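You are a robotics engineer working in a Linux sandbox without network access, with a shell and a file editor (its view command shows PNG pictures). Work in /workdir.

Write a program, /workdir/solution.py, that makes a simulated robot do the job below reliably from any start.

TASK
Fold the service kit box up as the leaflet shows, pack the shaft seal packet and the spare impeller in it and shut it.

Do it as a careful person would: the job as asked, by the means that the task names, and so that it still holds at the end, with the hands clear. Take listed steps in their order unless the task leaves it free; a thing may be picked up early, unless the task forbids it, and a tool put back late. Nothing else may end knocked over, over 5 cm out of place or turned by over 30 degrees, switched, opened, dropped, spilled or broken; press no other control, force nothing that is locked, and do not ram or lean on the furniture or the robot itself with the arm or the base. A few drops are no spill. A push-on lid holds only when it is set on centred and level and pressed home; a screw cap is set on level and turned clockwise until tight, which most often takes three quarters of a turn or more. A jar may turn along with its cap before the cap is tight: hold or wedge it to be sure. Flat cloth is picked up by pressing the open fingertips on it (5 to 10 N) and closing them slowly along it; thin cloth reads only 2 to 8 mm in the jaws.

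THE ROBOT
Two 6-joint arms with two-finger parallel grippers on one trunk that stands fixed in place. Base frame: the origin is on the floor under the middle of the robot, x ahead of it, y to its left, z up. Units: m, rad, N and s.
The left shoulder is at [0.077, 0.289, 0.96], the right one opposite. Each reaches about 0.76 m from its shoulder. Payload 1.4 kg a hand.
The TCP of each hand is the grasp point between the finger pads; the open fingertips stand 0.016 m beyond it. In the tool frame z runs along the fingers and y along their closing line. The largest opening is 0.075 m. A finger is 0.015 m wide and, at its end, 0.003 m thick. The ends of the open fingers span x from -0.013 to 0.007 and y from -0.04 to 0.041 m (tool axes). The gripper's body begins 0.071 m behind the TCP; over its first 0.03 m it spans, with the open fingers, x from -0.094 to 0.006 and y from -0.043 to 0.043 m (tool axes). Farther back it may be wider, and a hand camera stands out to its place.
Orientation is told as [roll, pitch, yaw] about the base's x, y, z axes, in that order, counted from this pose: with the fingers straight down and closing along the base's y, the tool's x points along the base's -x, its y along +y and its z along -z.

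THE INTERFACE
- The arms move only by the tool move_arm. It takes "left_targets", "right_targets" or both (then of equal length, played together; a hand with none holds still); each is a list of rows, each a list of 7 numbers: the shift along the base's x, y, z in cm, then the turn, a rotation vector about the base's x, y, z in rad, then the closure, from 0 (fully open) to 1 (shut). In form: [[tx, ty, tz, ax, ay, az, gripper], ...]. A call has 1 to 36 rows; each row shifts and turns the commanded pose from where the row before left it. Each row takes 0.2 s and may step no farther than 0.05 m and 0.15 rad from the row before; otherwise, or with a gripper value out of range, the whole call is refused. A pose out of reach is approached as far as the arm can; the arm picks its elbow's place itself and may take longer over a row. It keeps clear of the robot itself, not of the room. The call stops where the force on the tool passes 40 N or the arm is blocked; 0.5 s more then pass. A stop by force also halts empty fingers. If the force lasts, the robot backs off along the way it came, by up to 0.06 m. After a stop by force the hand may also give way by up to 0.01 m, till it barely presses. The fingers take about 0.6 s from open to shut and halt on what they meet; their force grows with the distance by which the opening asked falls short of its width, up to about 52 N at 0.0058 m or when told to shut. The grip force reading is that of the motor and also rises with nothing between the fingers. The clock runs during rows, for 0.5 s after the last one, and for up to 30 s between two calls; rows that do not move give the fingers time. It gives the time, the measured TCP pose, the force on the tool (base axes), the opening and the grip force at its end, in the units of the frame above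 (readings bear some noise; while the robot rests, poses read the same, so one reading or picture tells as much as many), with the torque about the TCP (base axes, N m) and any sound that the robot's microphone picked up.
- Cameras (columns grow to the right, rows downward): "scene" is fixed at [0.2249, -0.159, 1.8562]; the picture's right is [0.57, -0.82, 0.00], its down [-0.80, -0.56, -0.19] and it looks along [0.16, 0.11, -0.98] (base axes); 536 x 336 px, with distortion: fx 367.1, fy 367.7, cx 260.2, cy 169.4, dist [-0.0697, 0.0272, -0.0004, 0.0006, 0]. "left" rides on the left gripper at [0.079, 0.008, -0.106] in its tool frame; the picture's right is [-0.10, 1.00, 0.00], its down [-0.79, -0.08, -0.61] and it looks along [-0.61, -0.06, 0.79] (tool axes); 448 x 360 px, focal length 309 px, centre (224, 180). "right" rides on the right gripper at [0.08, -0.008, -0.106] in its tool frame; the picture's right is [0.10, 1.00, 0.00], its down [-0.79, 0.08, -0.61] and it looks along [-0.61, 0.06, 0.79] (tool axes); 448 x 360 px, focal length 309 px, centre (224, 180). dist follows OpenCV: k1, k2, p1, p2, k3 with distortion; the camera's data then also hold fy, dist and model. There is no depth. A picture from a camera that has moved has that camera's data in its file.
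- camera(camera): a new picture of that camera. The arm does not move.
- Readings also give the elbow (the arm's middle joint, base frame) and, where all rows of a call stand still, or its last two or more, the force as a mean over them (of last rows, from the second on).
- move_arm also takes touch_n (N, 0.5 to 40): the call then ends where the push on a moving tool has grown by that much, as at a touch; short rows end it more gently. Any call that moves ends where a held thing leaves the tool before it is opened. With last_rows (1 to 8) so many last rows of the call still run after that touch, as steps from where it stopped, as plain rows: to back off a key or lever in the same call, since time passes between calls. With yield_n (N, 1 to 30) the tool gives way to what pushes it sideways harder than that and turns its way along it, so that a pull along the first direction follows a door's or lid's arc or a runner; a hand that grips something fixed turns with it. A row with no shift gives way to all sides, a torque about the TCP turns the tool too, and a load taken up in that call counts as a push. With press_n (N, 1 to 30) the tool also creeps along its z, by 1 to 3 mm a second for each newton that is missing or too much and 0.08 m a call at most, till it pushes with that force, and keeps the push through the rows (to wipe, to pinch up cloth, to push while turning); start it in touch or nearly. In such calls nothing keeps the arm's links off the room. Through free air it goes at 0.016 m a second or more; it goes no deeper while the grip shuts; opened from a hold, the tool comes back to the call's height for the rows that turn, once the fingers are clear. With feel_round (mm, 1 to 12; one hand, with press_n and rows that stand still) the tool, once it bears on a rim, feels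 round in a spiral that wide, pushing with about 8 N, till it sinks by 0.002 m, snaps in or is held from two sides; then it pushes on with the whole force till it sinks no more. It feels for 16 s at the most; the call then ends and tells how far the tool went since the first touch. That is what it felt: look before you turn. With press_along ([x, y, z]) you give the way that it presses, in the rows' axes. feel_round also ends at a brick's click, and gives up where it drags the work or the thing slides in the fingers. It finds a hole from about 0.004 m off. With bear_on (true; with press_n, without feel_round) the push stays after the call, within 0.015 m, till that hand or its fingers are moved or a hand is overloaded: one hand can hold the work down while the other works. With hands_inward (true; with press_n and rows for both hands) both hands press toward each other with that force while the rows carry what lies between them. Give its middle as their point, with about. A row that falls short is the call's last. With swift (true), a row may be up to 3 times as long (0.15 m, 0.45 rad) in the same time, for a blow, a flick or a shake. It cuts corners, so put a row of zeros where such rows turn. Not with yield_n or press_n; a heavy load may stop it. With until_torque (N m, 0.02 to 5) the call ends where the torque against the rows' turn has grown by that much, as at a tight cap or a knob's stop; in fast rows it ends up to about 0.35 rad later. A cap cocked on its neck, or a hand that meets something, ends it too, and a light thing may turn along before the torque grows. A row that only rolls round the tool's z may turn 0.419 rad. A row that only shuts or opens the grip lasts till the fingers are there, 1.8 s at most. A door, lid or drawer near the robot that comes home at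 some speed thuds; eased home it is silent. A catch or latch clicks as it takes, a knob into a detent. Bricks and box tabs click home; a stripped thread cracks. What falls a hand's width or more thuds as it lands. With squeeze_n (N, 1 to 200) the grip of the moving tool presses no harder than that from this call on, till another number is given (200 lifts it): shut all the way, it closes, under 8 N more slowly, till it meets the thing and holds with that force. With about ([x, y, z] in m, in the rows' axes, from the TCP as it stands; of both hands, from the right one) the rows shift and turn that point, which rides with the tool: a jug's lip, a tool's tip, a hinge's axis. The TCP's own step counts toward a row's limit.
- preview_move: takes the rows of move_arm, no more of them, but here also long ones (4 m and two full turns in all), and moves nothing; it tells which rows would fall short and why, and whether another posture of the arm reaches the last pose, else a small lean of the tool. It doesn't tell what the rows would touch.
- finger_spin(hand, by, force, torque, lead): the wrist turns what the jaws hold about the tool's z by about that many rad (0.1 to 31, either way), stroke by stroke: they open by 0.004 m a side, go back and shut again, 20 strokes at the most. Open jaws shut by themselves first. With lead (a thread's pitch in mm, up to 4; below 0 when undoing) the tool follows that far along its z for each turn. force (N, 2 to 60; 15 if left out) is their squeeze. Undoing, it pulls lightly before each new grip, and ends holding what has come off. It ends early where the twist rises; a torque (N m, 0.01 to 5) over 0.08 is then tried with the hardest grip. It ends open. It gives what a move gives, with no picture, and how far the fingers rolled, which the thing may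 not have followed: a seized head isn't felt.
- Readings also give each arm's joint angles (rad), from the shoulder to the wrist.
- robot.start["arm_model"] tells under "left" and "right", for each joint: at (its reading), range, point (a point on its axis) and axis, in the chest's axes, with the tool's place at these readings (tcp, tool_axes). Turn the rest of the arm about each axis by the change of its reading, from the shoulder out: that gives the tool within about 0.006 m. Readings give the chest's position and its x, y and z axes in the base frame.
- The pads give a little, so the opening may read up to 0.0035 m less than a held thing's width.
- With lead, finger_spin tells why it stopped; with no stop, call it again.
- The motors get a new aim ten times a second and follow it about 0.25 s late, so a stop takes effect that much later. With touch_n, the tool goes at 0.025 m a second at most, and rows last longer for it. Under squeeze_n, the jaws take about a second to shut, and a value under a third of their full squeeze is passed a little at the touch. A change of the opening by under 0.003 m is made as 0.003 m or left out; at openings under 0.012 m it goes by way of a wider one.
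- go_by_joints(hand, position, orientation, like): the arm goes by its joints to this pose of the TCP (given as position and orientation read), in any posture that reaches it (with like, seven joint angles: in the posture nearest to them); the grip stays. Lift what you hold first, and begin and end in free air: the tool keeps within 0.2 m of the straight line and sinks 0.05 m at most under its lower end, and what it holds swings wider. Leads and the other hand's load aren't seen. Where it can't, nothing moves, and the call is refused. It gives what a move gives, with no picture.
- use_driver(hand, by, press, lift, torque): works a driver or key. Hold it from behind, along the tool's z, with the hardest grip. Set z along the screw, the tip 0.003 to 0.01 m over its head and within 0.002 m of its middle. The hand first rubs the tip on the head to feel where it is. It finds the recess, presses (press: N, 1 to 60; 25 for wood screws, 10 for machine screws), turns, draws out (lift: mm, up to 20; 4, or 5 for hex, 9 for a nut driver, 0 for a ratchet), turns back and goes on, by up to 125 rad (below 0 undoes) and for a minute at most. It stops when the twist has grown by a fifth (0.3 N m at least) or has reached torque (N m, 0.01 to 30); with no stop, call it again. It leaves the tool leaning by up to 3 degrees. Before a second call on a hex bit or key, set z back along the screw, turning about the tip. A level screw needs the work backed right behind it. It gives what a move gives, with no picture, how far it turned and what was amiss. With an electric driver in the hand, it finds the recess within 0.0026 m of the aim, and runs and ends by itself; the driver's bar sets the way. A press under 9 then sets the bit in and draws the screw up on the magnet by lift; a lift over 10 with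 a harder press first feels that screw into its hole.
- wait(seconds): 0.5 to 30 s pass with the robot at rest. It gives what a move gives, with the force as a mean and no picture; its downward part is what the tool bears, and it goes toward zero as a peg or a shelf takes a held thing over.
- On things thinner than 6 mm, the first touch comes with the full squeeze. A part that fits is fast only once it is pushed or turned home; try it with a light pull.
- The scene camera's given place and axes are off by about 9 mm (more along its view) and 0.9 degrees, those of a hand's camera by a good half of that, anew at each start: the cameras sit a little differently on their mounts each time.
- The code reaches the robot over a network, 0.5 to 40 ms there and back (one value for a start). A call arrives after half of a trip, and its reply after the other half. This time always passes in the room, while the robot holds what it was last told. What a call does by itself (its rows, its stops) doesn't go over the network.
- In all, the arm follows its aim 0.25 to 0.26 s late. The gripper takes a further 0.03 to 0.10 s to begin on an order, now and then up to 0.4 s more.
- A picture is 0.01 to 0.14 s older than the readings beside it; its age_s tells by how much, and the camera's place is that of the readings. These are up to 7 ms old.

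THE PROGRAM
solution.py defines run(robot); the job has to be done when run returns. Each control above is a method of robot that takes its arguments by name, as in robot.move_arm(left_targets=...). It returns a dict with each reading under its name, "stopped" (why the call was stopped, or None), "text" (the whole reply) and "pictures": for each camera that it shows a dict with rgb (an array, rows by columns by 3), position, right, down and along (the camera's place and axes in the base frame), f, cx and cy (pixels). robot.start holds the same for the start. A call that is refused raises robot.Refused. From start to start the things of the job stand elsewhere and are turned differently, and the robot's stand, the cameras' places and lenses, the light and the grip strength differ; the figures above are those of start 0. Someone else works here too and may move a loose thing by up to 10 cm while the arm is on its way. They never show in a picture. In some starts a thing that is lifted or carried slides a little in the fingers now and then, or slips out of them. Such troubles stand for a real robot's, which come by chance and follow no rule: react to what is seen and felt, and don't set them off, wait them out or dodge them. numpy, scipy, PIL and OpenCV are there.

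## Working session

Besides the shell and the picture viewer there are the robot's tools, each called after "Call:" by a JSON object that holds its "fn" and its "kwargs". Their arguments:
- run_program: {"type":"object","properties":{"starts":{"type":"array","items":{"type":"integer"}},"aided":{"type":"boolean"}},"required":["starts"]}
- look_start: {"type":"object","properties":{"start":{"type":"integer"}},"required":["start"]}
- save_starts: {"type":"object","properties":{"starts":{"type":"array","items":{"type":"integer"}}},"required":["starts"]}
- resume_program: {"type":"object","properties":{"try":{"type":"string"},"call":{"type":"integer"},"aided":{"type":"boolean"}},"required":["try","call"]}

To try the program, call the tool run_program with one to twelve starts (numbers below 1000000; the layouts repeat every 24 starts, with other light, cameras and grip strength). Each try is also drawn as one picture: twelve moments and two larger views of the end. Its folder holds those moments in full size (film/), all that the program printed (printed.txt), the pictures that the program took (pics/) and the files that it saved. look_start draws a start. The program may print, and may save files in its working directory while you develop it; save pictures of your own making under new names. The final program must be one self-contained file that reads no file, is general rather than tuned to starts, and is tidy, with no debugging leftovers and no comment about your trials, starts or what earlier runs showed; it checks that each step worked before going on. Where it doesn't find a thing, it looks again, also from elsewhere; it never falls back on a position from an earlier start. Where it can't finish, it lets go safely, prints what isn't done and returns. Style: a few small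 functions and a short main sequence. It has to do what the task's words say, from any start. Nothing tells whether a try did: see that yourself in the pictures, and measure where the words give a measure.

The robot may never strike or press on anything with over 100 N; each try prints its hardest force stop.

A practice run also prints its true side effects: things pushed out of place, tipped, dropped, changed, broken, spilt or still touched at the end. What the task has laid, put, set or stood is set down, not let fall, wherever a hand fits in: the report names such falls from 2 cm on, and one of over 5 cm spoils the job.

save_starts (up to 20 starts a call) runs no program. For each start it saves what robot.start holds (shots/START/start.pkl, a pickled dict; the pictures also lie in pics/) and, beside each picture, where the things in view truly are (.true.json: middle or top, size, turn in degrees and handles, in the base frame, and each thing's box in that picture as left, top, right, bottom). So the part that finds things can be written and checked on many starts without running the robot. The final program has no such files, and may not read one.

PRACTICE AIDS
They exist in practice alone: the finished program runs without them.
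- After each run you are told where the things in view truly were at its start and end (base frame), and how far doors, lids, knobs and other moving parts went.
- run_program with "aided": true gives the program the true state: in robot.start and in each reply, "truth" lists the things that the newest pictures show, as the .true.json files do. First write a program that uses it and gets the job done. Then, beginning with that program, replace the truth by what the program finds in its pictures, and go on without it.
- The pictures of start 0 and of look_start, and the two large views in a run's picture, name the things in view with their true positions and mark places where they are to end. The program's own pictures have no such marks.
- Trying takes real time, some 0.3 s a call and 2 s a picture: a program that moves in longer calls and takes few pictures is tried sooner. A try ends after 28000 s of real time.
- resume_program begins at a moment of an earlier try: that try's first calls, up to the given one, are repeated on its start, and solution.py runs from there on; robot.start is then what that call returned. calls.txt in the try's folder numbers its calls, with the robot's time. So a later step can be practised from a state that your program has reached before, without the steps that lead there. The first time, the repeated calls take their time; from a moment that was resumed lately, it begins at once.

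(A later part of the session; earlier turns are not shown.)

```bash
cd /workdir; ls; ls dev | head -100; wc -l dev/p*.py; cat dev/sol_full.py
```

```text
dev
pics
runs
shots
solution.py
start0
__pycache__
ba21.pkl
cal21.pkl
ck
ctl.py
dbg.py
devkit.py
dry.py
e1.py
e2.py
e3.py
e4.py
ed.py
exp_over.py
fit21.pkl
fitbody.py
fitguard.py
fitguard2.py
grid.pkl
grid.py
guardB.pkl
last.sh
lib.py
log.sh
mos.py
mosaic.py
ops.py
out
p1.py
p1b.py
p2.py
p3.py
p3_071.py
p3_073.py
p3_old.py
p3_pinch.py
p3_pump.py
p3_two.py
p4.py
p5.py
p6.py
plan.py
press21.pkl
probe_body.pkl
probe_pair.pkl
rect.py
sb.sh
scan.py
scan2.py
sec.sh
snap
sol_055.py
sol_058.py
sol_base.py
sol_full.py
sol_guard.py
sol_lid.py
sol_probe.py
t1.py
t10.py
t11.py
t12.py
t13.py
t14.py
t15.py
t16.py
t17.py
t18.py
t19.py
t2.py
t20.py
t21.py
t22.py
t23.py
t3.py
t30.py
t31.py
t32.py
t33.py
t34.py
t35.py
t36.py
t37.py
t38.py
t4.py
t5.py
t6.py
t7.py
t8.py
t9.py
tab.py
vis0.py
   539 dev/p1.py
   151 dev/p1b.py
   244 dev/p2.py
   689 dev/p3.py
   485 dev/p3_071.py
   531 dev/p3_073.py
   237 dev/p3_old.py
   309 dev/p3_pinch.py
   236 dev/p3_pump.py
   280 dev/p3_two.py
   244 dev/p4.py
   176 dev/p5.py
   226 dev/p6.py
    73 dev/plan.py
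  4420 total
import sys; sys.path.insert(0,'/workdir/dev')
from p6 import *
from devkit import *
def dbg(g,tag,h=''):
    if tag.startswith(SNAP): g.picture(h)
    if not tag.startswith(QUIET): show(g,tag,h[:1])
QUIET=("bear","swept")
SNAP=("none",)
Rig.debug=dbg
def trueitem(g,n):
    t=g.robot.T[{'packet':'shaft seal packet','impeller':'spare impeller'}[n]]; return np.array(t['centre'])*1000,t['yaw'],t['tilt']
def surv(g):
    survey(g); print('items',[(g.items[n][0]-trueitem(g,n)[0])[:2] for n in SIZES],'shift',g.scene_shift)
TAGS='room sm sp em ep front roll bp bm flap wm wp back pk pi shut'.split()
def mk(tag,step):
    def f(g): attempt(g,*step[1:])
    f.__name__=tag; globals()[tag+'_']=f; return f
ALL=[surv]+[mk(t,s) for t,s in zip(TAGS,STEPS)]
def run(robot): staged(robot,Rig,ALL)
```

```bash
cd /workdir; cat dev/p1.py
```

```text
"""Fold the service kit box, pack the seal packet and the impeller in it, and shut it.

Lengths are in mm, angles in degrees (joint angles in rad), forces in N. The box frame has its origin on the
table under the middle of the base, X toward a side wall, Y toward the lid and Z up.
"""
import cv2
import numpy as np
from scipy.ndimage import gaussian_filter, map_coordinates
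from scipy.spatial.transform import Rotation

DEG = np.pi / 180
X, Y, Z = np.eye(3)
HANDS = ("left", "right")
TABLE = 740.0


class Stuck(Exception):
    """A step cannot be completed."""


# ---------------------------------------------------------------- geometry

def vec(*v):
    return np.array(v, float)


def unit(v):
    return v / np.linalg.norm(v, axis=-1, keepdims=True)


def expm(v):
    return Rotation.from_rotvec(v).as_matrix()


def logm(R):
    return Rotation.from_matrix(R).as_rotvec()


def turn(axis, degrees):
    return expm(axis * degrees * DEG)


def heading(degrees):
    return vec(np.cos(degrees * DEG), np.sin(degrees * DEG), 0)


def bearing(direction):
    return np.arctan2(direction[1], direction[0]) / DEG


def upright(camera_side):
    """Tool axes with the fingers straight down and the camera toward the given heading."""
    x = heading(camera_side)
    return np.stack([x, np.cross(-Z, x), -Z], 1)


class View:
    """A pinhole camera with its picture."""

    def __init__(self, picture, position=None, axes=None):
        self.rgb = picture["rgb"].astype(np.float32)
        self.position = 1000 * np.array(picture["position"]) if position is None else position
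        self.axes = np.stack([picture[k] for k in ("right", "down", "along")], 1) if axes is None else axes
        self.focal = vec(picture["f"], picture.get("fy", picture["f"]))
        self.centre = vec(picture["cx"], picture["cy"])
        self.dist = picture.get("dist")

    def project(self, points):
        local = (points - self.position) @ self.axes
        xy = local[..., :2] / np.maximum(local[..., 2:], 1)
        if self.dist is not None:
            k1, k2, p1, p2, k3 = self.dist[:5]
            x, y = xy[..., 0], xy[..., 1]
            r2 = np.minimum(x * x + y * y, 2)
            radial = 1 + r2 * (k1 + r2 * (k2 + r2 * k3))
            xy = np.stack([x * radial + 2 * p1 * x * y + p2 * (r2 + 2 * x * x),
                           y * radial + 2 * p2 * x * y + p1 * (r2 + 2 * y * y)], -1)
        return xy * self.focal + self.centre


def tones(view):
    """Warmth (red over blue), lightness and yellowness (green over both) of every pixel, as logarithms."""
    red, green, blue = np.moveaxis(np.log(gaussian_filter(view.rgb, (0.7, 0.7, 0)) + 4), -1, 0)
    return red - blue, (red + green + blue) / 3, green - (red + blue) / 2


def peak(before, middle, after):
    """Where a parabola through three values has its top, counted from the middle one."""
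    return np.clip(0.5 * (before - after) / np.minimum(before - 2 * middle + after, -1e-6), -1, 1)


def sample(image, uv, outside=0.0):
    return map_coordinates(image, [uv[..., 1], uv[..., 0]], order=1, cval=outside)


# ---------------------------------------------------------------- the blank

CARD = 3.0
SIDE, EAR, END, LID, FLAP, WING = 86.5, 73.2, 76.6, 129.7, 272.0, 82.0


def blank_panels():
    """name: (parent, point on the crease, folding axis, outline), all as the blank lies flat."""
    def both(half):
        return half + [(-x, y) for x, y in half[::-1]]

    panels = {
        "base": (None, (0, 0), X, both([(SIDE, -END), (SIDE, END)])),
        "front": ("base", (0, -END), -X, both([(88, -129.6), (88, -END)])),
        "top": ("front", (0, -129.6), -X, both([(86, -136.5), (86, -129.6)])),
        "inner": ("top", (0, -136.5), -X, both([(81.2, -185.8), (84.4, -136.5)])),
        "back": ("base", (0, END), X, both([(88, END), (88, LID)])),
        "lid": ("back", (0, LID), X, both([(WING, LID), (WING, FLAP)])),
        "flap": ("lid", (0, FLAP), X, both([(74, FLAP), (62, 316.7)])),
    }
    for m, tag in ((1, "+"), (-1, "-")):
        panels["side" + tag] = ("base", (m * SIDE, 0), -m * Y,
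                                [(m * x, y) for x, y in ((SIDE, -EAR), (140, -EAR), (140, EAR), (SIDE, EAR))])
        for n, end in ((-1, "front"), (1, "back")):
            outline = ((90, EAR), (138, EAR), (138, 112), (128, 132), (90, 132))
            panels[f"{end} ear{tag}"] = ("side" + tag, (0, n * EAR), n * X, [(m * x, n * y) for x, y in outline])
        outline = ((WING, 135.5), (92, 137.5), (103, 146), (116, 163.5), (127.5, 184), (127.5, 247), (WING, 265.5))
        panels["wing" + tag] = ("lid", (m * WING, 0), -m * Y, [(m * x, y) for x, y in outline])
    return panels


PANELS = blank_panels()
NAMES = list(PANELS)


def blank_edges(spacing=4.0):
    """Points along the outlines, less the inner wall's tabs, with the outline's direction and the panel."""
    rows = []
    for i, (name, (_, _, _, outline)) in enumerate(PANELS.items()):
        for a, b in zip(np.array(outline), np.roll(outline, -1, 0)):
            for u in np.arange(3, np.linalg.norm(b - a) - 2, spacing):
                x, y = a + u * unit(b - a)
                if not (y < -185 and 27 < abs(x) < 68):
                    rows.append([x, y, CARD / 2, *unit(b - a), 0, i])
    rows = np.array(rows)
    return rows[:, :3], rows[:, 3:6], rows[:, 6].astype(int)


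EDGE_POINT, EDGE_ALONG, EDGE_PANEL = blank_edges()
PRISMS = [np.array([(x, y, z) for x, y in outline for z in (0, CARD)]) for *_, outline in PANELS.values()]
MOVES = np.eye(len(NAMES), dtype=bool)
for _i, (_parent, *_) in enumerate(PANELS.values()):
    if _parent:
        MOVES[_i] |= MOVES[NAMES.index(_parent)]


def fold_up(origin, yaw, angles):
    """Rotation and shift of every panel, and point and axis of its crease, for the given crease angles."""
    rotations, shifts, points, axes = [], [], [], []
    for (parent, point, axis, _), angle in zip(PANELS.values(), angles):
        i = NAMES.index(parent) if parent else None
        R, t = (rotations[i], shifts[i]) if parent else (turn(Z, yaw), origin)
        point = vec(*point, CARD / 2)
        points.append(R @ point + t)
        axes.append(R @ axis)
        rotations.append(R @ turn(axis, angle if parent else 0))
        shifts.append(points[-1] - rotations[-1] @ point)
    return tuple(map(np.array, (rotations, shifts, points, axes)))


def box_outline(origin, yaw, angles):
    """Points along the edges of every panel."""
    rotations, shifts = fold_up(origin, yaw, angles)[:2]
    return np.einsum("nij,nj->ni", rotations[EDGE_PANEL], EDGE_POINT) + shifts[EDGE_PANEL]


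def box_hulls(origin, yaw, angles):
    """The corners of every panel."""
    return [prism @ R.T + t for R, t, prism in zip(*fold_up(origin, yaw, angles)[:2], PRISMS)]


# ---------------------------------------------------------------- the arms

LINKS = np.array([[0, 0, 0], [20, 0, 0], [0, 0, 264], [-60, 0, 245], [0, 0, 74], [0, 0, 0]], float)
JOINT_AXES = np.array([Z, Y, Y, Y, X, Z])
WRIST_TO_TCP = vec(44, 0, 166.3)
JOINT_LOW = vec(-2.58, -1.53, 0.3, -1.536, -1.53, -2.059)
JOINT_HIGH = vec(2.58, 2.05, 3.05, 1.536, 1.53, 2.059)
STIFFNESS = 1000 * vec(80, 80, 80, 10, 10, 10)
FRICTION = vec(0.003, 0.013, 0.009, 0.007, 0.0085, 0.007)
DROOP = vec(0, 0.003, -0.007, 0.003, 0, 0)
TIP = vec(0, 0, 16)
OPEN = 75.0


def chain(shoulder, joints):
    """TCP, tool axes, and the axis and a point of every joint, for any number of postures."""
    turns = expm((JOINT_AXES * joints[..., None]).reshape(-1, 3)).reshape(*joints.shape, 3, 3)
    R, p, axes, points = np.broadcast_to(np.eye(3), turns[..., 0, :, :].shape), shoulder, [], []
    for k in range(6):
        p = p + R @ LINKS[k]
        axes.append(R @ JOINT_AXES[k])
        points.append(p)
        R = R @ turns[..., k, :, :]
    return p + R @ WRIST_TO_TCP, R, np.stack(axes, -2), np.stack(points, -2)


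def solve(shoulder, tcp, R):
    """Joint angles for any number of poses, and the margin (rad) that each keeps to the arm's limits."""
    wrist = tcp - R @ WRIST_TO_TCP - shoulder
    swing = np.arctan2(wrist[..., 1], wrist[..., 0])
    c, s = np.cos(swing)[..., None], np.sin(swing)[..., None]
    ahead, aside = c * R[..., 0, :] + s * R[..., 1, :], c * R[..., 1, :] - s * R[..., 0, :]
    pitch = np.arctan2(ahead[..., 2], R[..., 2, 2]) % (2 * np.pi)
    out = np.hypot(wrist[..., 0], wrist[..., 1]) - LINKS[1, 0] - LINKS[4, 2] * np.sin(pitch)
    up = wrist[..., 2] - LINKS[4, 2] * np.cos(pitch)
    upper, fore = LINKS[2, 2], np.linalg.norm(LINKS[3])
    stretch = (out ** 2 + up ** 2 - upper ** 2 - fore ** 2) / (2 * upper * fore)
    bend = np.arccos(np.clip(stretch, -1, 1))
    lift = np.arctan2(out, up) - np.arctan2(fore * np.sin(bend), upper + fore * np.cos(bend))
    elbow = bend - np.arctan2(LINKS[3, 0], LINKS[3, 2])
    joints = np.stack([swing, lift, elbow, pitch - lift - elbow, -np.arcsin(np.clip(aside[..., 2], -1, 1)),
                       np.arctan2(aside[..., 0], aside[..., 1])], -1)
    margin = np.minimum(joints - JOINT_LOW, JOINT_HIGH - joints).min(-1)
    return joints, np.minimum(margin, 2 * (0.98 - stretch))


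# balls that cover an open hand, from its TCP: fingers, body, camera; the last five radii are for wrist and arm
BALLS = np.array([[0, 38, 6], [0, -38, 6], [-31, 35, -51], [-31, -35, -51], [-52, 0, -82], [-40, 0, -142],
                  [88, 0, -122], [25, 0, -118]], float)
RADII = vec(10, 10, 37, 37, 55, 38, 22, 18, 44, 54, 48, 98, 48)


def other(name):
    return HANDS[name == "left"]


def balls_of(shoulder, joints, opening):
    tcp, R, axes, points = chain(shoulder, joints)
    hand = tcp[..., None, :] + (opening / OPEN * Y + X + Z) * BALLS @ R.swapaxes(-1, -2)
    root, elbow, knuckle, wrist = (points[..., k, :] for k in range(1, 5))
    arm = [0.16 * knuckle + 0.84 * wrist - 70 * axes[..., 4, :], knuckle, 0.43 * elbow + 0.57 * knuckle,
           elbow + 0.31 * np.cross(knuckle - elbow, axes[..., 2, :]), (root + elbow) / 2]
    return np.concatenate([hand, np.stack(arm, -2)], -2)


def gravity_load(shoulder, joints):
    """The weight's torque on each joint, scaled to about one."""
    tcp, R, axes, points = chain(shoulder, joints)
    masses = ((1.0, points[1:3].mean(0), 2), (1.0, points[2:4].mean(0), 3), (0.85, points[4], 4),
              (0.7, tcp + R @ vec(-40, 0, -110), 6))
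    torque = sum((np.arange(6) < n) * np.sum(np.cross(at - points, -9.81 * kg * Z) * axes, 1) for kg, at, n in masses)
    return torque / vec(1000, 6000, 3000, 1000, 1000, 1000)


class Arm:
    """One arm: its readings, its calibration, and the rows that bring a point of the hand to a goal."""

    # joint offsets, sag of four joints, camera shift and camera turn
    SPREAD = np.r_[[1.3 * DEG] * 3, [2 * DEG] * 3, [0.5 * DEG] * 4, [5.0] * 3, [0.5 * DEG] * 3]
    USUAL = np.r_[[0] * 6, vec(0.5, 0.2, 1.0, 1.0) * DEG, [0] * 6]

    def __init__(self, name, start, calibration):
        self.name, self.cal = name, calibration
        self.shoulder = 1000 * np.array(start["chest position"]) + vec(60, 300 if name == "left" else -300, 0)
        self.read(start)
        tcp, R = chain(self.shoulder, self.joints)[:2]
        view = View(start["pictures"][name])
        self.mount = (view.position - tcp) @ R, R.T @ view.axes
        self.point, self.width = TIP, self.opening
        self.fingers = None
        self.rest()

    def read(self, reply):
        R = Rotation.from_euler("xyz", reply[self.name + "_orientation"]).as_matrix() @ upright(180)
        self.joints = solve(self.shoulder, 1000 * np.array(reply[self.name + "_position"]), R)[0]
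        self.opening = 1000 * reply[self.name + "_gripper_width"]

    def rest(self):
        """Take the measured posture as the commanded one."""
        self.aim, self.sent = self.joints, self.joints
        self.sliding, self.force = np.zeros(6), np.zeros(3)
        self.rows, self.done = [], self.state()

    def state(self):
        return self.aim, self.sent, self.sliding, self.force, self.width

    def rewind(self, state):
        """Forget the queued rows and go on from an earlier command."""
        self.aim, self.sent, self.sliding, self.force, self.width = self.done = state
        self.rows = []

    def queue(self, step, count):
        """Add rows that share a step of the commanded pose, each with the command that it leads to."""
        closure = float(np.clip(1 - self.width / OPEN, 0, 1))
        self.rows += [([*map(float, step / count), closure], self.state()) for _ in range(count)]

    def slack(self, joints):
        return self.cal[:6] + np.r_[0, self.cal[6:10], 0] * gravity_load(self.shoulder, joints)

    def pose(self, joints=None):
        """Where the chosen point of the hand truly is, and the tool axes."""
        joints = self.joints if joints is None else joints
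        tcp, R = chain(self.shoulder, joints + self.slack(joints))[:2]
        return tcp + R @ self.point, R

    def camera(self):
        """Place and axes of the hand camera, and how both change with the calibration."""
        tcp, R, axes, points = chain(self.shoulder, self.joints + self.slack(self.joints))
        position = tcp + R @ (self.mount[0] + self.cal[10:13])
        twists = np.c_[np.cross(axes, position - points), axes]
        sag = (twists * gravity_load(self.shoulder, self.joints)[:, None])[1:5]
        change = np.r_[twists, sag, np.kron(np.eye(2), R.T)]
        return position, R @ expm(self.cal[13:16]) @ self.mount[1], change.T

    def push(self):
        """The force that the hand exerts, from how far the joints are held back."""
        tcp, R, axes, points = chain(self.shoulder, self.joints)
        lever = np.cross(axes, tcp + R @ self.point - points) / (STIFFNESS * FRICTION)[:, None]
        lag = (self.sent - self.joints - DROOP) / FRICTION - 0.7 * self.sliding
        return np.linalg.lstsq(lever, lag, rcond=None)[0]

    def balls(self):
        """The balls that cover the arm, as it stands and as it is commanded."""
        return balls_of(self.shoulder, np.array([self.joints, self.sent]), self.opening)

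    def give(self, direction):
        """How far the hand is held back for each newton that it exerts in a direction."""
        tcp, R, axes, points = chain(self.shoulder, self.aim)
        lever = np.cross(axes, tcp + R @ self.point - points)
        return np.linalg.norm(lever.T @ (lever @ direction / STIFFNESS))

    def reach(self, p, R, force, width):
        """Queue rows toward a true pose, led by what friction and the wanted force will hold the joints back."""
        joints, margin = solve(self.shoulder, p - R @ self.point, R)
        if margin < -0.25:
            raise Stuck(f"a pose is out of the {self.name} arm's reach")
        _, _, axes, points = chain(self.shoulder, joints)
        aim = joints - self.slack(joints)
        self.sliding = np.clip(self.sliding + (aim - self.aim) / 0.004, -1, 1)
        lead = np.cross(axes, p - points) @ force / STIFFNESS + FRICTION * self.sliding + DROOP
        sent = np.clip(aim + lead, JOINT_LOW + 0.01, JOINT_HIGH - 0.01)
        (p0, R0), (p1, R1) = chain(self.shoulder, self.sent)[:2], chain(self.shoulder, sent)[:2]
        self.aim, self.sent, self.force, self.width = aim, sent, force, width
        step = np.r_[(p1 - p0) / 10, logm(R1 @ R0.T)]
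        self.queue(step, int(max(np.linalg.norm(step[:3]) / 4.9, np.linalg.norm(step[3:]) / 0.148)) + 1)


def finger_hull(side, opening):
    """Corners of one finger in the tool frame."""
    corners = [(6, 0, 16), (-6, 0, 16), (6, 3, 16), (-6, 3, 16), (7, 0, -65), (7, 32, -42), (7, 32, -65),
               (-70, 0, -42), (-70, 32, -42)]
    return np.array(corners, float) * [1, side, 1] + side * opening / 2 * Y


def hand_hulls(arm):
    """Convex pieces that cover the hand and the forearm, in the base frame."""
    tcp, R, _, points = chain(arm.shoulder, arm.joints + arm.slack(arm.joints))
    cube = np.array([[x, y, z] for x in (-1, 1) for y in (-1, 1) for z in (-1, 1)], float)
    hulls = [tcp + finger_hull(side, arm.opening) @ R.T for side in (1, -1)]
    hulls.append(tcp + (vec(-44, 0, -115) + cube * [52, 58, 55]) @ R.T)
    hulls.append(tcp + (vec(50, 0, -125) + cube * [60, 25, 25]) @ R.T)
    return hulls + [np.r_[a + 40 * cube, b + 40 * cube] for a, b in zip(points[1:4], points[2:5])]


def covered(view, hulls, margin):
    """The pixels that convex pieces hide, widened by a margin."""
    mask = np.zeros(view.rgb.shape[:2], np.uint8)
    for hull in hulls:
        hull = np.concatenate([hull, (hull[:, None] + hull[None]).reshape(-1, 3) / 2])
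        hull = hull[(hull - view.position) @ view.axes[:, 2] > 15]
        if len(hull):
            cv2.fillConvexPoly(mask, cv2.convexHull((16 * view.project(hull)).astype(np.int32)), 1, shift=4)
    return cv2.dilate(mask, cv2.getStructuringElement(cv2.MORPH_ELLIPSE, (2 * margin + 1,) * 2)) > 0


# ---------------------------------------------------------------- what is known of the box and the arms

class Belief:
    """A Kalman estimate of the box's place, its crease angles and both arms' calibration, fed by pictures."""

    PLACE, ANGLES = slice(0, 4), slice(4, 4 + len(NAMES))
    CAL = {"left": slice(ANGLES.stop, ANGLES.stop + 16), "right": slice(ANGLES.stop + 16, ANGLES.stop + 32)}

    def __init__(self, start):
        self.x = np.r_[0, 0, TABLE, 0, np.zeros(len(NAMES)), Arm.USUAL, Arm.USUAL]
        self.cov = np.diag(np.r_[15, 15, 3, 3, np.full(len(NAMES), 0.05), Arm.SPREAD, Arm.SPREAD] ** 2)
        self.arms = {name: Arm(name, start, self.x[self.CAL[name]]) for name in HANDS}

    @property
    def origin(self):
        return self.x[:3].copy()

    @property
    def axes(self):
        return turn(Z, self.x[3])

    @property
    def pose(self):
        return self.x[[0, 1, 3]]

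    @property
    def angles(self):
        return self.x[self.ANGLES]

    def place_box(self, place, yaw):
        """Adopt a rough place."""
        self.x[:2], self.x[3] = place[:2], yaw
        self.loosen(6, 2)

    def angle(self, name):
        return self.x[self.ANGLES][NAMES.index(name)]

    def expect(self, name, angle, spread):
        """Replace what is known of a crease."""
        i = self.ANGLES.start + NAMES.index(name)
        self.x[i], self.cov[i], self.cov[:, i] = angle, 0, 0
        self.cov[i, i] = spread ** 2

    def loosen(self, shift, twist):
        """Allow for the box having slid."""
        self.cov[self.PLACE, self.PLACE] += np.diag(vec(shift, shift, 0, twist) ** 2)

    def folded(self):
        return fold_up(self.origin, self.x[3], self.x[self.ANGLES])

    def outline(self):
        return box_outline(self.origin, self.x[3], self.angles)

    def hand_view(self, name, picture, jitter=np.zeros(6)):
        position, axes, _ = self.arms[name].camera()
        return View(picture, position + jitter[:3], expm(jitter[3:]) @ axes)

    def motion_in(self, view, name, points):
        """How the pixels of fixed points move with the state and with the camera's own jitter."""
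        pixel = np.stack([view.project(points + 0.01 * e) - view.project(points) for e in np.eye(3)], -1) / 0.01
        jitter = -np.concatenate([pixel, np.cross((points - view.position)[:, None], pixel)], -1)
        state = np.zeros((len(points), 2, len(self.x)))
        state[..., self.CAL[name]] = jitter @ self.arms[name].camera()[2]
        return pixel, np.concatenate([state, jitter], -1)

    def see_fingertips(self, name, pictures):
        """Fix the camera's mount by the tips of the open fingers, which stay dark in every picture."""
        arm = self.arms[name]
        brightest = np.max([gaussian_filter(p["rgb"].mean(2), 0.6) for p in pictures], 0)
        tips = np.array([[5.5, side * 39.5, 16] for side in (1, -1)])

        def pixels(cal):
            return View(pictures[0], arm.mount[0] + cal[10:13], expm(cal[13:16]) @ arm.mount[1]).project(tips).ravel()

        found = []
        for u, v in pixels(np.zeros(16)).reshape(2, 2).astype(int):
            patch = brightest[v - 55:v + 75, u - 55:u + 55]
            level = (np.percentile(patch, 3) + np.percentile(patch[:15], 50)) / 2
            labels = cv2.connectedComponents((patch < level).astype(np.uint8))[1]
            finger = np.isin(labels, labels[-1][labels[-1] > 0])
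            top = np.flatnonzero(finger.sum(1) >= 2)
            if not len(top) or top[0] < 3:
                return False
            rows = slice(top[0] - 1, top[0] + 3)
            column = np.nonzero(finger[rows])[1].mean()
            profile = sample(patch, np.c_[np.full(50, column), top[0] - 3 + np.arange(50) / 10])
            found += [u - 55 + column, v - 55 + top[0] - 3 + np.argmax(profile < level) / 10]
        H = np.zeros((4, len(self.x)))
        H[:, self.CAL[name]] = np.stack([pixels(arm.cal + 1e-4 * e) - pixels(arm.cal) for e in np.eye(16)], 1) / 1e-4
        gain = self.cov @ H.T @ np.linalg.inv(H @ self.cov @ H.T + 0.5 ** 2 * np.eye(4))
        self.x += gain @ (found - pixels(arm.cal))
        self.cov -= gain @ H @ self.cov
        return True

    def visible_edges(self, view, hidden):
        """Points of the box's silhouette that this camera sees, with their pixels, image normals and panels."""
        R = np.tile(self.folded()[0][EDGE_PANEL], (2, 1, 1))
        along, face = np.einsum("nij,nj->ni", R, np.r_[EDGE_ALONG, -EDGE_ALONG]), R[:, :, 2]
        points = np.tile(self.outline(), (2, 1))
        outward = np.cross(along, points - view.position)
        points += CARD / 2 * np.sign(np.sum(outward * face, 1, keepdims=True)) * face
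        uv = view.project(points)
        normal = unit((view.project(points + 0.1 * along) - uv)[:, ::-1] * [1, -1] + 1e-9)
        box = covered(view, box_hulls(self.origin, self.x[3], self.angles), 0).astype(np.float32)
        seen = ((points - view.position) @ view.axes[:, 2] > 40) & (sample(hidden, uv, 1) < 0.5)
        seen &= sample(box, uv + 2.2 * normal) + sample(box, uv + 8 * normal) < 0.3
        return points[seen], uv[seen], normal[seen], np.tile(EDGE_PANEL, 2)[seen]

    def see_box(self, name, picture):
        """Fit the box's outline to a hand camera's picture. Returns the share of the outline that agrees."""
        n = len(self.x)
        drift = np.zeros(n)
        drift[self.CAL[name]][:6] = 0.04 * DEG
        drift[self.ANGLES] = 2.0 * (np.abs(self.angles) > 10) * (np.diag(self.cov)[self.ANGLES] < 9)
        prior = np.r_[self.x, np.zeros(6)]
        information = np.linalg.inv(np.pad(self.cov + np.diag(drift ** 2), (0, 6))
                                    + np.diag(np.r_[np.zeros(n), [0.6] * 3, [0.12 * DEG] * 3] ** 2))
        state, cov = prior.copy(), np.linalg.inv(information)
        view = self.hand_view(name, picture)
        own = self.arms[name]
        other = self.arms[HANDS[name == "left"]]
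        hidden = covered(view, hand_hulls(own)[:3], 8) | covered(view, hand_hulls(other), 8)
        hidden = hidden.astype(np.float32)
        brown = np.minimum(tones(view)[0], 0.55)
        for shrink in (1, 0.8, 0.6, 0.4, 0.25, 0.15, 0.08, 0.04, 0.02):
            view = self.hand_view(name, picture, state[n:])
            points, uv, normal, panel = self.visible_edges(view, hidden)
            if len(points) < 10:
                break
            pixel, H = self.motion_in(view, name, points)
            _, _, creases, axes = self.folded()
            H[..., :3] = pixel
            H[..., 3] = np.einsum("nij,nj->ni", pixel, np.cross(Z, points - self.origin)) * DEG
            swing = np.cross(axes, points[:, None] - creases) * MOVES[panel][..., None] * DEG
            H[..., self.ANGLES][..., 1:] = np.einsum("nij,nkj->nik", pixel, swing[:, 1:])
            H = np.einsum("ni,nik->nk", normal, H)
            reach = np.clip(3 * shrink * np.sqrt(np.sum(H @ cov * H, 1)), 3, 60)
            offset, strength = nearest_edge(brown, hidden, uv, normal, reach)
            found = strength > 0.1
            step = np.zeros(n + 6)
            for k in range(10):
                scale = np.maximum(0.7, reach * (1 if k < 2 else 0.2))
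                weight = found / (1 + ((offset - H @ step) / scale) ** 2) ** 2 / (reach / 2) ** 2
                total = information + (H.T * weight) @ H
                step = np.linalg.solve(total, (H.T * weight) @ offset - information @ (state - prior))
            state += step
            self.x[:] = state[:n]
        else:
            agree = found & (np.abs(offset - H @ step) < 1.5)
            self.last_fit = view, uv, agree
            if agree.mean() > 0.4:
                self.cov = np.linalg.inv(total)[:n, :n]
                return agree.mean()
        self.x[:] = prior[:n]
        return 0.0


def nearest_edge(image, hidden, uv, normal, reach):
    """Offset and size of the clearest drop in the image along each normal, near ones preferred."""
    steps = np.arange(-reach.max() - 2, reach.max() + 2.1, 0.5)
    line = uv[:, None] + normal[:, None] * steps[:, None]
    values, blocked = sample(image, line), sample(hidden, line, 1) > 0
    drop = np.where(blocked[:, :-6] | blocked[:, 6:], 0, values[:, :-6] - values[:, 6:])
    steps = steps[3:-3]
    away = np.abs(steps) / reach[:, None]
    best = np.clip(np.where(away <= 1, drop * (1 - 0.4 * away), -1).argmax(1), 1, len(steps) - 2)
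    around = [drop[np.arange(len(uv)), best + k] for k in (-1, 0, 1)]
    return steps[best] + 0.5 * peak(*around), around[1]
```

```bash
cd /workdir; cat dev/p1b.py dev/p2.py
```

```text
from p1 import *


# ---------------------------------------------------------------- the table seen from above

CELL = 4.0
GRID = np.stack([*np.meshgrid(np.arange(0, 1000, CELL), np.arange(-600, 720, CELL), indexing="ij"),
                 np.full((250, 330), TABLE)], -1)


def cells(points):
    """Column and row in the grid."""
    return ((points[..., :2] - GRID[0, 0, :2]) / CELL)[..., ::-1]


def disc(radius):
    return cv2.getStructuringElement(cv2.MORPH_ELLIPSE, (2 * int(radius) + 1,) * 2)


def grown(mask, radius):
    return cv2.dilate(mask.astype(np.uint8), disc(radius)) > 0


def blobs(mask, smallest_radius):
    """The connected parts of a mask, largest first, without what is thin."""
    count, labels, stats, _ = cv2.connectedComponentsWithStats(
        cv2.morphologyEx(mask.astype(np.uint8), cv2.MORPH_OPEN, disc(smallest_radius)))
    return [labels == 1 + i for i in np.argsort(-stats[1:, cv2.CC_STAT_AREA])[:12]]


def filled(mask):
    """The convex hull of a mask."""
    hull = np.zeros(mask.shape, np.uint8)
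    if mask.any():
        cv2.fillConvexPoly(hull, cv2.convexHull(cv2.findNonZero(mask.astype(np.uint8))), 1)
    return hull > 0


def distance_to(mask):
    return CELL * cv2.distanceTransform((~mask).astype(np.uint8), cv2.DIST_L2, 5)


def table_tone(warmth, lightness):
    """Warmth and lightness of the table, which is the coolest large and bright area."""
    bright = lightness > np.percentile(lightness, 90) - 0.6
    counts, edges = np.histogram(warmth[bright], np.arange(-0.6, 1, 0.01))
    counts = gaussian_filter(counts.astype(float), 1.5)
    peaks = (counts >= np.roll(counts, 1)) & (counts >= np.roll(counts, -1)) & (counts > 0.3 * counts.max())
    tone = edges[peaks.argmax()] + 0.005
    return tone, np.median(lightness[bright & (np.abs(warmth - tone) < 0.03)])


SIZES = {"packet": vec(70, 50, 18), "impeller": vec(54, 54, 16)}


def item_hulls(item, origin, yaw):
    """The corners of the packet, or points round the impeller's two rims."""
    if item == "packet":
        rim = np.array([heading(a) for a in (45, 135, 225, 315)]) * SIZES[item] / np.sqrt(2)
    else:
        rim = np.array([heading(a) for a in range(0, 360, 30)]) * SIZES[item] / 2
    return [vec(*origin[:2], TABLE) + np.r_[rim, rim + SIZES[item] * Z] @ turn(Z, yaw).T]


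def silhouette(hulls, eye=1e7 * Z):
    """The grid cells that convex pieces hide from an eye, or else that lie under them."""
    mask = np.zeros(GRID.shape[:2], np.uint8)
    for hull in hulls:
        ray = hull - eye
        spots = cells(eye + ray * (TABLE - eye[2]) / np.minimum(ray[:, 2:], -10))
        cv2.fillConvexPoly(mask, cv2.convexHull(np.round(16 * spots).astype(np.int32)), 1, shift=4)
    return mask > 0


def lookup(image, points, outside=0.0):
    return sample(image, cells(points), outside)


class Overview:
    """A picture laid out on the table's plane, in tones relative to the table's own."""

    def __init__(self, view, height, hidden, bare):
        self.eye = view.position - (height - TABLE) * Z
        uv = view.project(GRID + (height - TABLE) * Z)
        self.seen = (sample(hidden.astype(np.float32), uv, 1) < 0.5) & ((GRID - self.eye) @ view.axes[:, 2] > 30)
        warmth, lightness, self.yellowness = (sample(image, uv) for image in tones(view))
        self.clipped, glare = sample(view.rgb.max(2), uv) > 244, sample(view.rgb[..., 2], uv) > 246
        if bare is None or np.sum(bare & self.seen & ~glare) < 300:
            bare = (GRID[..., 0] > 300) & (GRID[..., 0] < 750) & (np.abs(GRID[..., 1]) < 400)
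        bare = bare & self.seen & ~glare
        tone = table_tone(warmth[bare], lightness[bare]) if bare.any() else (0, 0)
        self.warmth, self.lightness = np.where(glare, 0, warmth - tone[0]), lightness - tone[1]
        pale = np.interp(sample(view.rgb[..., 0], uv), (235, 252), (0.33, 0.2))
        self.card = np.where(self.lightness > -1.6, np.clip((self.warmth - pale) / 0.1, -1, 1), -0.3) * self.seen

    def match(self, evidence, hulls, origin, yaws, within):
        """The place and yaw at which a thing's silhouette covers the most evidence, and how much of it agrees."""
        column, row = np.clip(np.round(cells(origin)), 0, vec(*GRID.shape[1::-1]) - 1).astype(int)
        origin, best = GRID[row, column], (-np.inf,)
        near = np.pad((np.linalg.norm(GRID - origin, axis=2) < within)[1:-1, 1:-1], 1)
        for yaw in yaws:
            shape = silhouette(hulls(origin, yaw), self.eye)
            kernel = 2 * shape.astype(np.float32) - grown(shape, 4)
            rows, columns = np.nonzero(kernel)
            top, left = rows.min(initial=row), columns.min(initial=column)
            kernel = kernel[top:rows.max(initial=row) + 1, left:columns.max(initial=column) + 1]
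            response = cv2.filter2D(evidence.astype(np.float32), -1, kernel, anchor=(int(column - left), int(row - top)),
                                    borderType=cv2.BORDER_CONSTANT)
            i, j = np.unravel_index(np.where(near, response, -np.inf).argmax(), near.shape)
            if response[i, j] > best[0]:
                best = response[i, j], yaw, GRID[i, j] + CELL * vec(peak(*response[i - 1:i + 2, j]), peak(*response[i, j - 1:j + 2]), 0)
        _, yaw, place = best
        shape = silhouette(hulls(place, yaw), self.eye)
        return place, yaw, np.sum(evidence[shape] > 0.3) / max(np.sum(shape & self.seen), 0.4 * shape.sum(), 1)

    def find_box(self, origin, yaws, angles, within):
        return self.match(self.card, lambda place, yaw: box_hulls(place, yaw, angles), origin, yaws, within)

    def find_angle(self, belief, panel):
        """The angle of one crease that best explains where card is seen; near the expected one if in doubt."""
        def evidence(angle):
            angles = np.where(np.array(NAMES) == panel, angle, belief.angles)
            shape = silhouette(box_hulls(vec(*belief.x[:2], TABLE), belief.x[3], angles), self.eye)
            return self.card[shape].sum() - 0.5 * abs(angle - belief.angle(panel))

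        return max(range(-40 * ("ear" in panel), 111, 5), key=evidence)

    def find_item(self, item, origin, allowed, within, on_card=False):
        """The blue packet or the brass impeller."""
        colour = -self.warmth - 0.06 if item == "packet" else self.warmth - 0.05
        if on_card and item == "impeller":
            colour = self.yellowness - np.median(self.yellowness[self.card >= self.card.max()]) - 0.05
        solid = cv2.morphologyEx(np.clip(colour / 0.08, 0, 1) * (self.seen & allowed), cv2.MORPH_CLOSE, disc(2))
        evidence = (1.3 * solid - 0.3) * (self.seen & allowed)
        for reach in (within, 30):
            origin, yaw, agrees = self.match(evidence, lambda place, yaw: item_hulls(item, place, yaw), origin,
                                             range(0, 180 if item == "packet" else 1, 4), reach)
        return origin, yaw, agrees

    def find_table(self, box):
        """The bare part of the table's top that is in view, round the cells that the box hides."""
        bare = self.seen & (self.lightness > -0.6) & (np.abs(self.warmth) < 0.06)
        near = grown(box, 25)
        return max(blobs(bare | box, 3), key=lambda blob: np.sum(blob & bare & near), default=box) & ~grown(box, 3)

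    def find_leaflet(self, box, table):
        cream = self.seen & (self.lightness > -0.6) & (self.warmth > 0.08) & ~grown(box, 5)
        cream &= filled(table | (GRID[..., 0] + GRID[..., 1] / 2 > 700))
        cream = cv2.morphologyEx(cream.astype(np.uint8), cv2.MORPH_OPEN, disc(1)) > 0
        parts, near = blobs(cream | grown(cream, 10) & self.clipped, 2), distance_to(box) < 350
        return filled(max(parts, key=lambda part: np.sum(part & near & filled(table)), default=np.zeros_like(box)))
from p1b import *
import re
from itertools import product
from scipy.spatial.distance import cdist
TRUNK = np.array([[x, y, z] for x in (-30, 165) for y in (-400, 400) for z in (802, 862)], float)
BULGES = np.random.default_rng(0).normal(size=(240, 6)) * np.linspace(0, 0.45, 240)[:, None]


# ---------------------------------------------------------------- moving

class Rig:
    """The robot: moves are queued for each hand, in the box frame, and then played together."""

    def __init__(self, robot):
        self.robot = robot
        self.belief = Belief(robot.start)
        self.arms = self.belief.arms
        self.origin, self.axes = np.zeros(3), np.eye(3)
        self.adrift, self.items, self.clicks, self.retries = set(), {}, 0, 0
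        self.table = self.table_depth = self.leaflet = self.reserved = self.vantage = None
        self.leaflet_distance, self.leaflet_lean = np.full(GRID.shape[:2], 999.0), np.zeros(3)
        self.scene_shift = np.zeros(3)

    def vary(self, cost):
        """Costs with some noise on them after a setback, so that another way is tried."""
        return cost + 0.07 * self.retries * np.random.default_rng(self.retries).normal(size=np.shape(cost))

    def use_box_frame(self):
        self.origin, self.axes = self.belief.origin, self.belief.axes

    def at(self, name, commanded=False):
        """Place and axes of the hand's working point in the box frame."""
        arm = self.arms[name]
        p, R = arm.pose(arm.aim if commanded else None)
        return (p - self.origin) @ self.axes, self.axes.T @ R

    def push(self, name):
        return self.arms[name].push() @ self.axes

    def to(self, name, p=None, R=None, force=None, width=None, speed=60, spin=30):
        """Queue a straight move of the working point; what is left out stays as it is."""
        arm = self.arms[name]
        p0, R0 = self.at(name, commanded=True)
        force0, width0 = arm.force @ self.axes, arm.width
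        shift = np.zeros(3) if p is None else p - p0
        rotation = np.zeros(3) if R is None else logm(R @ R0.T)
        more = np.zeros(3) if force is None else force - force0
        seconds = np.linalg.norm([shift / speed, rotation / (spin * DEG), more / 15], axis=1).max()
        count = max(1, int(np.ceil(seconds / 0.2)))
        for u in np.arange(1, count + 1) / count:
            arm.reach(self.origin + self.axes @ (p0 + u * shift), self.axes @ expm(u * rotation) @ R0,
                      self.axes @ (force0 + u * more), width0 if width is None else width0 + u * (width - width0))

    def stay(self, name, count=1):
        self.arms[name].queue(np.zeros(6), count)

    def jaws(self, name, width):
        """Queue a row that only works the jaws, which lasts till they are there."""
        self.stay(name)
        self.arms[name].width = width
        self.stay(name, 2)

    def room(self, balls):
        """How far the balls of an arm keep from the robot's trunk and from the leaflet."""
        x, y, z = np.moveaxis(balls[..., :10, :], -1, 0)
        trunk = np.hypot(np.maximum(x - 165, 0), np.maximum(np.abs(z - 832) - 30, 0))
        shoulder = np.sqrt((x - 60) ** 2 + (np.abs(y) - 300) ** 2 + (z - 968) ** 2) - 68
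        leaflet = 0.9 * lookup(self.leaflet_distance, balls[..., :10, :] - (z[..., None] - TABLE) * self.leaflet_lean, 999)
        return (np.min([trunk, shoulder, leaflet], 0) - RADII[:10]).min(-1)

    def travel(self, name, p, R, width=None):
        """Queue a move through free air, joint by joint, bent as needed to keep high and clear of everything."""
        arm = self.arms[name]
        start = arm.aim + arm.slack(arm.aim)
        goal = solve(arm.shoulder, self.origin + self.axes @ (p - R @ arm.point), self.axes @ R)[0]

        def path(bulge, count):
            u = np.linspace(0, 1, count + 1)[:, None]
            return start + u * (goal - start) + 4 * u * (1 - u) * bulge[..., None, :]

        joints = path(BULGES, 14)
        balls = balls_of(arm.shoulder, joints, arm.opening)
        fixed = self.arms[other(name)].balls().reshape(-1, 3)
        card = self.belief.outline()[::5]
        card = card[card[:, 2] > TABLE + 20]
        gaps = cdist(balls.reshape(-1, 3), np.r_[fixed, card]) - np.r_[RADII, RADII, np.zeros(len(card))]
        room = np.concatenate([gaps.min(1).reshape(balls.shape[:-1]) - RADII, balls[..., 2] - RADII - TABLE - 50,
                               self.room(balls)[..., None],
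                               300 * np.minimum(joints - JOINT_LOW, JOINT_HIGH - joints)], -1)
        wanted = np.minimum(np.minimum(room[0, 0], room[0, -1]) - 3, 35)
        bulge = BULGES[(np.maximum(wanted - room, 0).max(1).sum(1) + 15 * np.linalg.norm(BULGES, axis=1)).argmin()]
        tcp, axes = chain(arm.shoulder, path(bulge, 24))[:2]
        pace = np.maximum(np.linalg.norm(np.diff(tcp, axis=0), axis=1) / 42,
                          np.linalg.norm(logm(axes[1:] @ axes[:-1].swapaxes(1, 2)), axis=1) / 0.125)
        for tcp, axes in zip(*chain(arm.shoulder, path(bulge, int(24 * pace.max()) + 1)[1:])[:2]):
            arm.reach(tcp + axes @ arm.point, axes, np.zeros(3), arm.width if width is None else width)

    def play(self, may_slip=False, **options):
        """Send what is queued. With `may_slip`, the hands go on to their goals when card slides out of the jaws."""
        moving = {name: arm for name, arm in self.arms.items() if arm.rows}
        count = max((len(arm.rows) for arm in moving.values()), default=0)
        for name, arm in moving.items():
            self.stay(name, count - len(arm.rows))
        for first in range(0, count, 36):
            parts = {name: arm.rows[first:first + 36] for name, arm in moving.items()}
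            reply = self.call("move_arm", **{name + "_targets": [row for row, _ in part] for name, part in parts.items()}, **options)
            if reply["stopped"]:
                return self.after_stop(reply["stopped"], may_slip)
            for hand, row, metres in re.findall(r"(left|right) hand out of reach[^(]*\(row (\d+):[^)]*short by ([\d.]+) m", reply["text"]):
                self.adrift.add(hand)
                rest = [r[:6] for arm in moving.values() for r, _ in arm.rows[first + int(row):]]
                if float(metres) > 0.02 or np.any(rest):
                    for name, arm in moving.items():
                        arm.rewind(([arm.done] + [state for _, state in parts[name]])[int(row) - (name == hand)])
                    raise Stuck("a move fell short")
            for name, arm in moving.items():
                arm.done = parts[name][-1][1]
        for arm in moving.values():
            arm.rows = []

    def after_stop(self, why, may_slip):
        resumed = may_slip and "held thing" in why
        for name, arm in self.arms.items():
            goal, force = self.at(name, commanded=True), arm.force @ self.axes
            arm.rest()
            self.adrift.add(name)
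            if resumed:
                self.to(name, *goal, force)
        if not resumed:
            raise Stuck("a move was cut short: " + why)
        self.play(may_slip)

    def resync(self, name):
        """In free air, make the commanded pose a known one again."""
        arm = self.arms[name]
        tcp, R = chain(arm.shoulder, arm.joints)[:2]
        orientation = Rotation.from_matrix(R @ upright(180).T).as_euler("xyz")
        arm.rest()
        self.adrift.discard(name)
        self.call("go_by_joints", hand=name, position=list(tcp / 1000), orientation=list(orientation))

    def call(self, control, **arguments):
        try:
            return self.note(getattr(self.robot, control)(**arguments))
        except self.robot.Refused as refusal:
            for name, arm in self.arms.items():
                arm.rewind(arm.done)
                self.adrift.add(name)
            raise Stuck(f"a call was refused: {refusal}")

    def note(self, reply):
        for name, arm in self.arms.items():
            if name + "_position" in reply:
                arm.read(reply)
        self.clicks += reply.get("text", "").count("click")
        return reply

    def picture(self, camera):
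        return self.call("camera", camera=camera)["pictures"][camera]

    def hidden(self, view):
        """The pixels that show the robot itself."""
        return covered(view, [TRUNK] + [hull for arm in self.arms.values() for hull in hand_hulls(arm)], 4)

    def overview(self, camera, picture=None, hidden=True):
        picture = picture or self.picture(camera)
        if camera == "scene":
            view = View(picture, 1000 * np.array(picture["position"]) + self.scene_shift)
        else:
            view = self.belief.hand_view(camera, picture)
        bare = None if self.table is None else self.table & ~self.box_cells(view.position) & ~self.leaflet
        return Overview(view, self.belief.origin[2], hidden & self.hidden(view), bare)

    def box_cells(self, *eye):
        return silhouette(box_hulls(vec(*self.belief.x[:2], TABLE), self.belief.x[3], self.belief.angles), *eye)

    def overhang(self, points):
        """By how much points in the box frame are too near the table's edge to be pressed on."""
        return np.maximum(15 - lookup(self.table_depth, self.origin + points @ self.axes.T), 0)

    def local(self, points):
        """From the base frame to the box frame."""
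        return (points - self.origin) @ self.axes

    def look(self, name, picture=None):
        """Refresh the belief from this hand's camera."""
        picture, belief = picture or self.picture(name), self.belief
        share = belief.see_box(name, picture)
        if share < 0.68:
            yaws = belief.x[3] + np.arange(-30, 31, 2)
            place, yaw, agrees = self.overview(name, picture).find_box(belief.origin, yaws, belief.angles, 130)
            if agrees > 0.7:
                kept = belief.x.copy(), belief.cov.copy(), share
                belief.place_box(place, yaw)
                share = belief.see_box(name, picture)
                if share < max(kept[2], 0.55):
                    belief.x[:], belief.cov, share = kept
        self.use_box_frame()
        return share

    def joints_for(self, name, p, R):
        """Joint angles and reach margin for poses of the fingertips in the box frame."""
        return solve(self.arms[name].shoulder, self.origin + (p - R @ TIP) @ self.axes.T, self.axes @ R)


def leaning(toward, degrees):
    """The turn that makes fingers that point down point toward a heading."""
    return turn(np.cross(heading(toward), Z), degrees)


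def calibrate(rig, name):
    """Look at the flat blank from several postures to learn where this arm and its camera truly are."""
    axes = np.array([leaning(toward, lean) @ upright(side) for lean in (10, 28)
                     for toward in range(0, 360, 45) for side in range(0, 360, 30)])
    sight = axes @ rig.arms[name].mount[1][:, 2]

    def usable(spot):
        places = vec(*spot, 110) - 40 * axes[:, :, 2] * [1, 1, 0]
        joints, margin = rig.joints_for(name, places, axes)
        room = rig.room(balls_of(rig.arms[name].shoulder, joints, OPEN))
        on_blank = np.linalg.norm((places + 90 * sight - 50 * Y) * [1, 0.6, 0], axis=1) < 150
        fine = (margin > 0.12) & (np.abs(joints[:, 5]) < 1.4) & (room > 30) & on_blank
        return min(fine.sum(), 40) - np.linalg.norm(spot) / 10, places[fine], axes[fine], joints[fine]

    options = [option for option in map(usable, product(range(-180, 61, 60), range(-160, 81, 40))) if len(option[1]) > 4]
    if not options:
        raise Stuck(f"the blank is out of the {name} arm's reach")
    _, places, axes, joints = max(options, key=lambda option: option[0])
    wrists = joints[:, 3:] * [1, 1, 0.5]
    chosen = [np.linalg.norm(wrists - wrists.mean(0), axis=1).argmin()]
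    while len(chosen) < 5:
        chosen.append(np.linalg.norm(wrists[:, None] - wrists[chosen], axis=2).min(1).argmax())
    pictures, shares = [], []
    for i in chosen[:1] + sorted(chosen[1:], key=lambda i: joints[i, 5]):
        rig.travel(name, places[i], axes[i], width=OPEN)
        rig.stay(name)
        rig.play()
        pictures.append(rig.picture(name))
        shares.append(rig.look(name, pictures[-1]))
    tips = rig.belief.see_fingertips(name, pictures)
    print("calibrate", name, len(places), places[0], np.round(shares, 2).tolist(), tips)
    rig.use_box_frame()
    if max(shares) < 0.6:
        raise Stuck(f"the {name} hand's camera does not find the blank")
```

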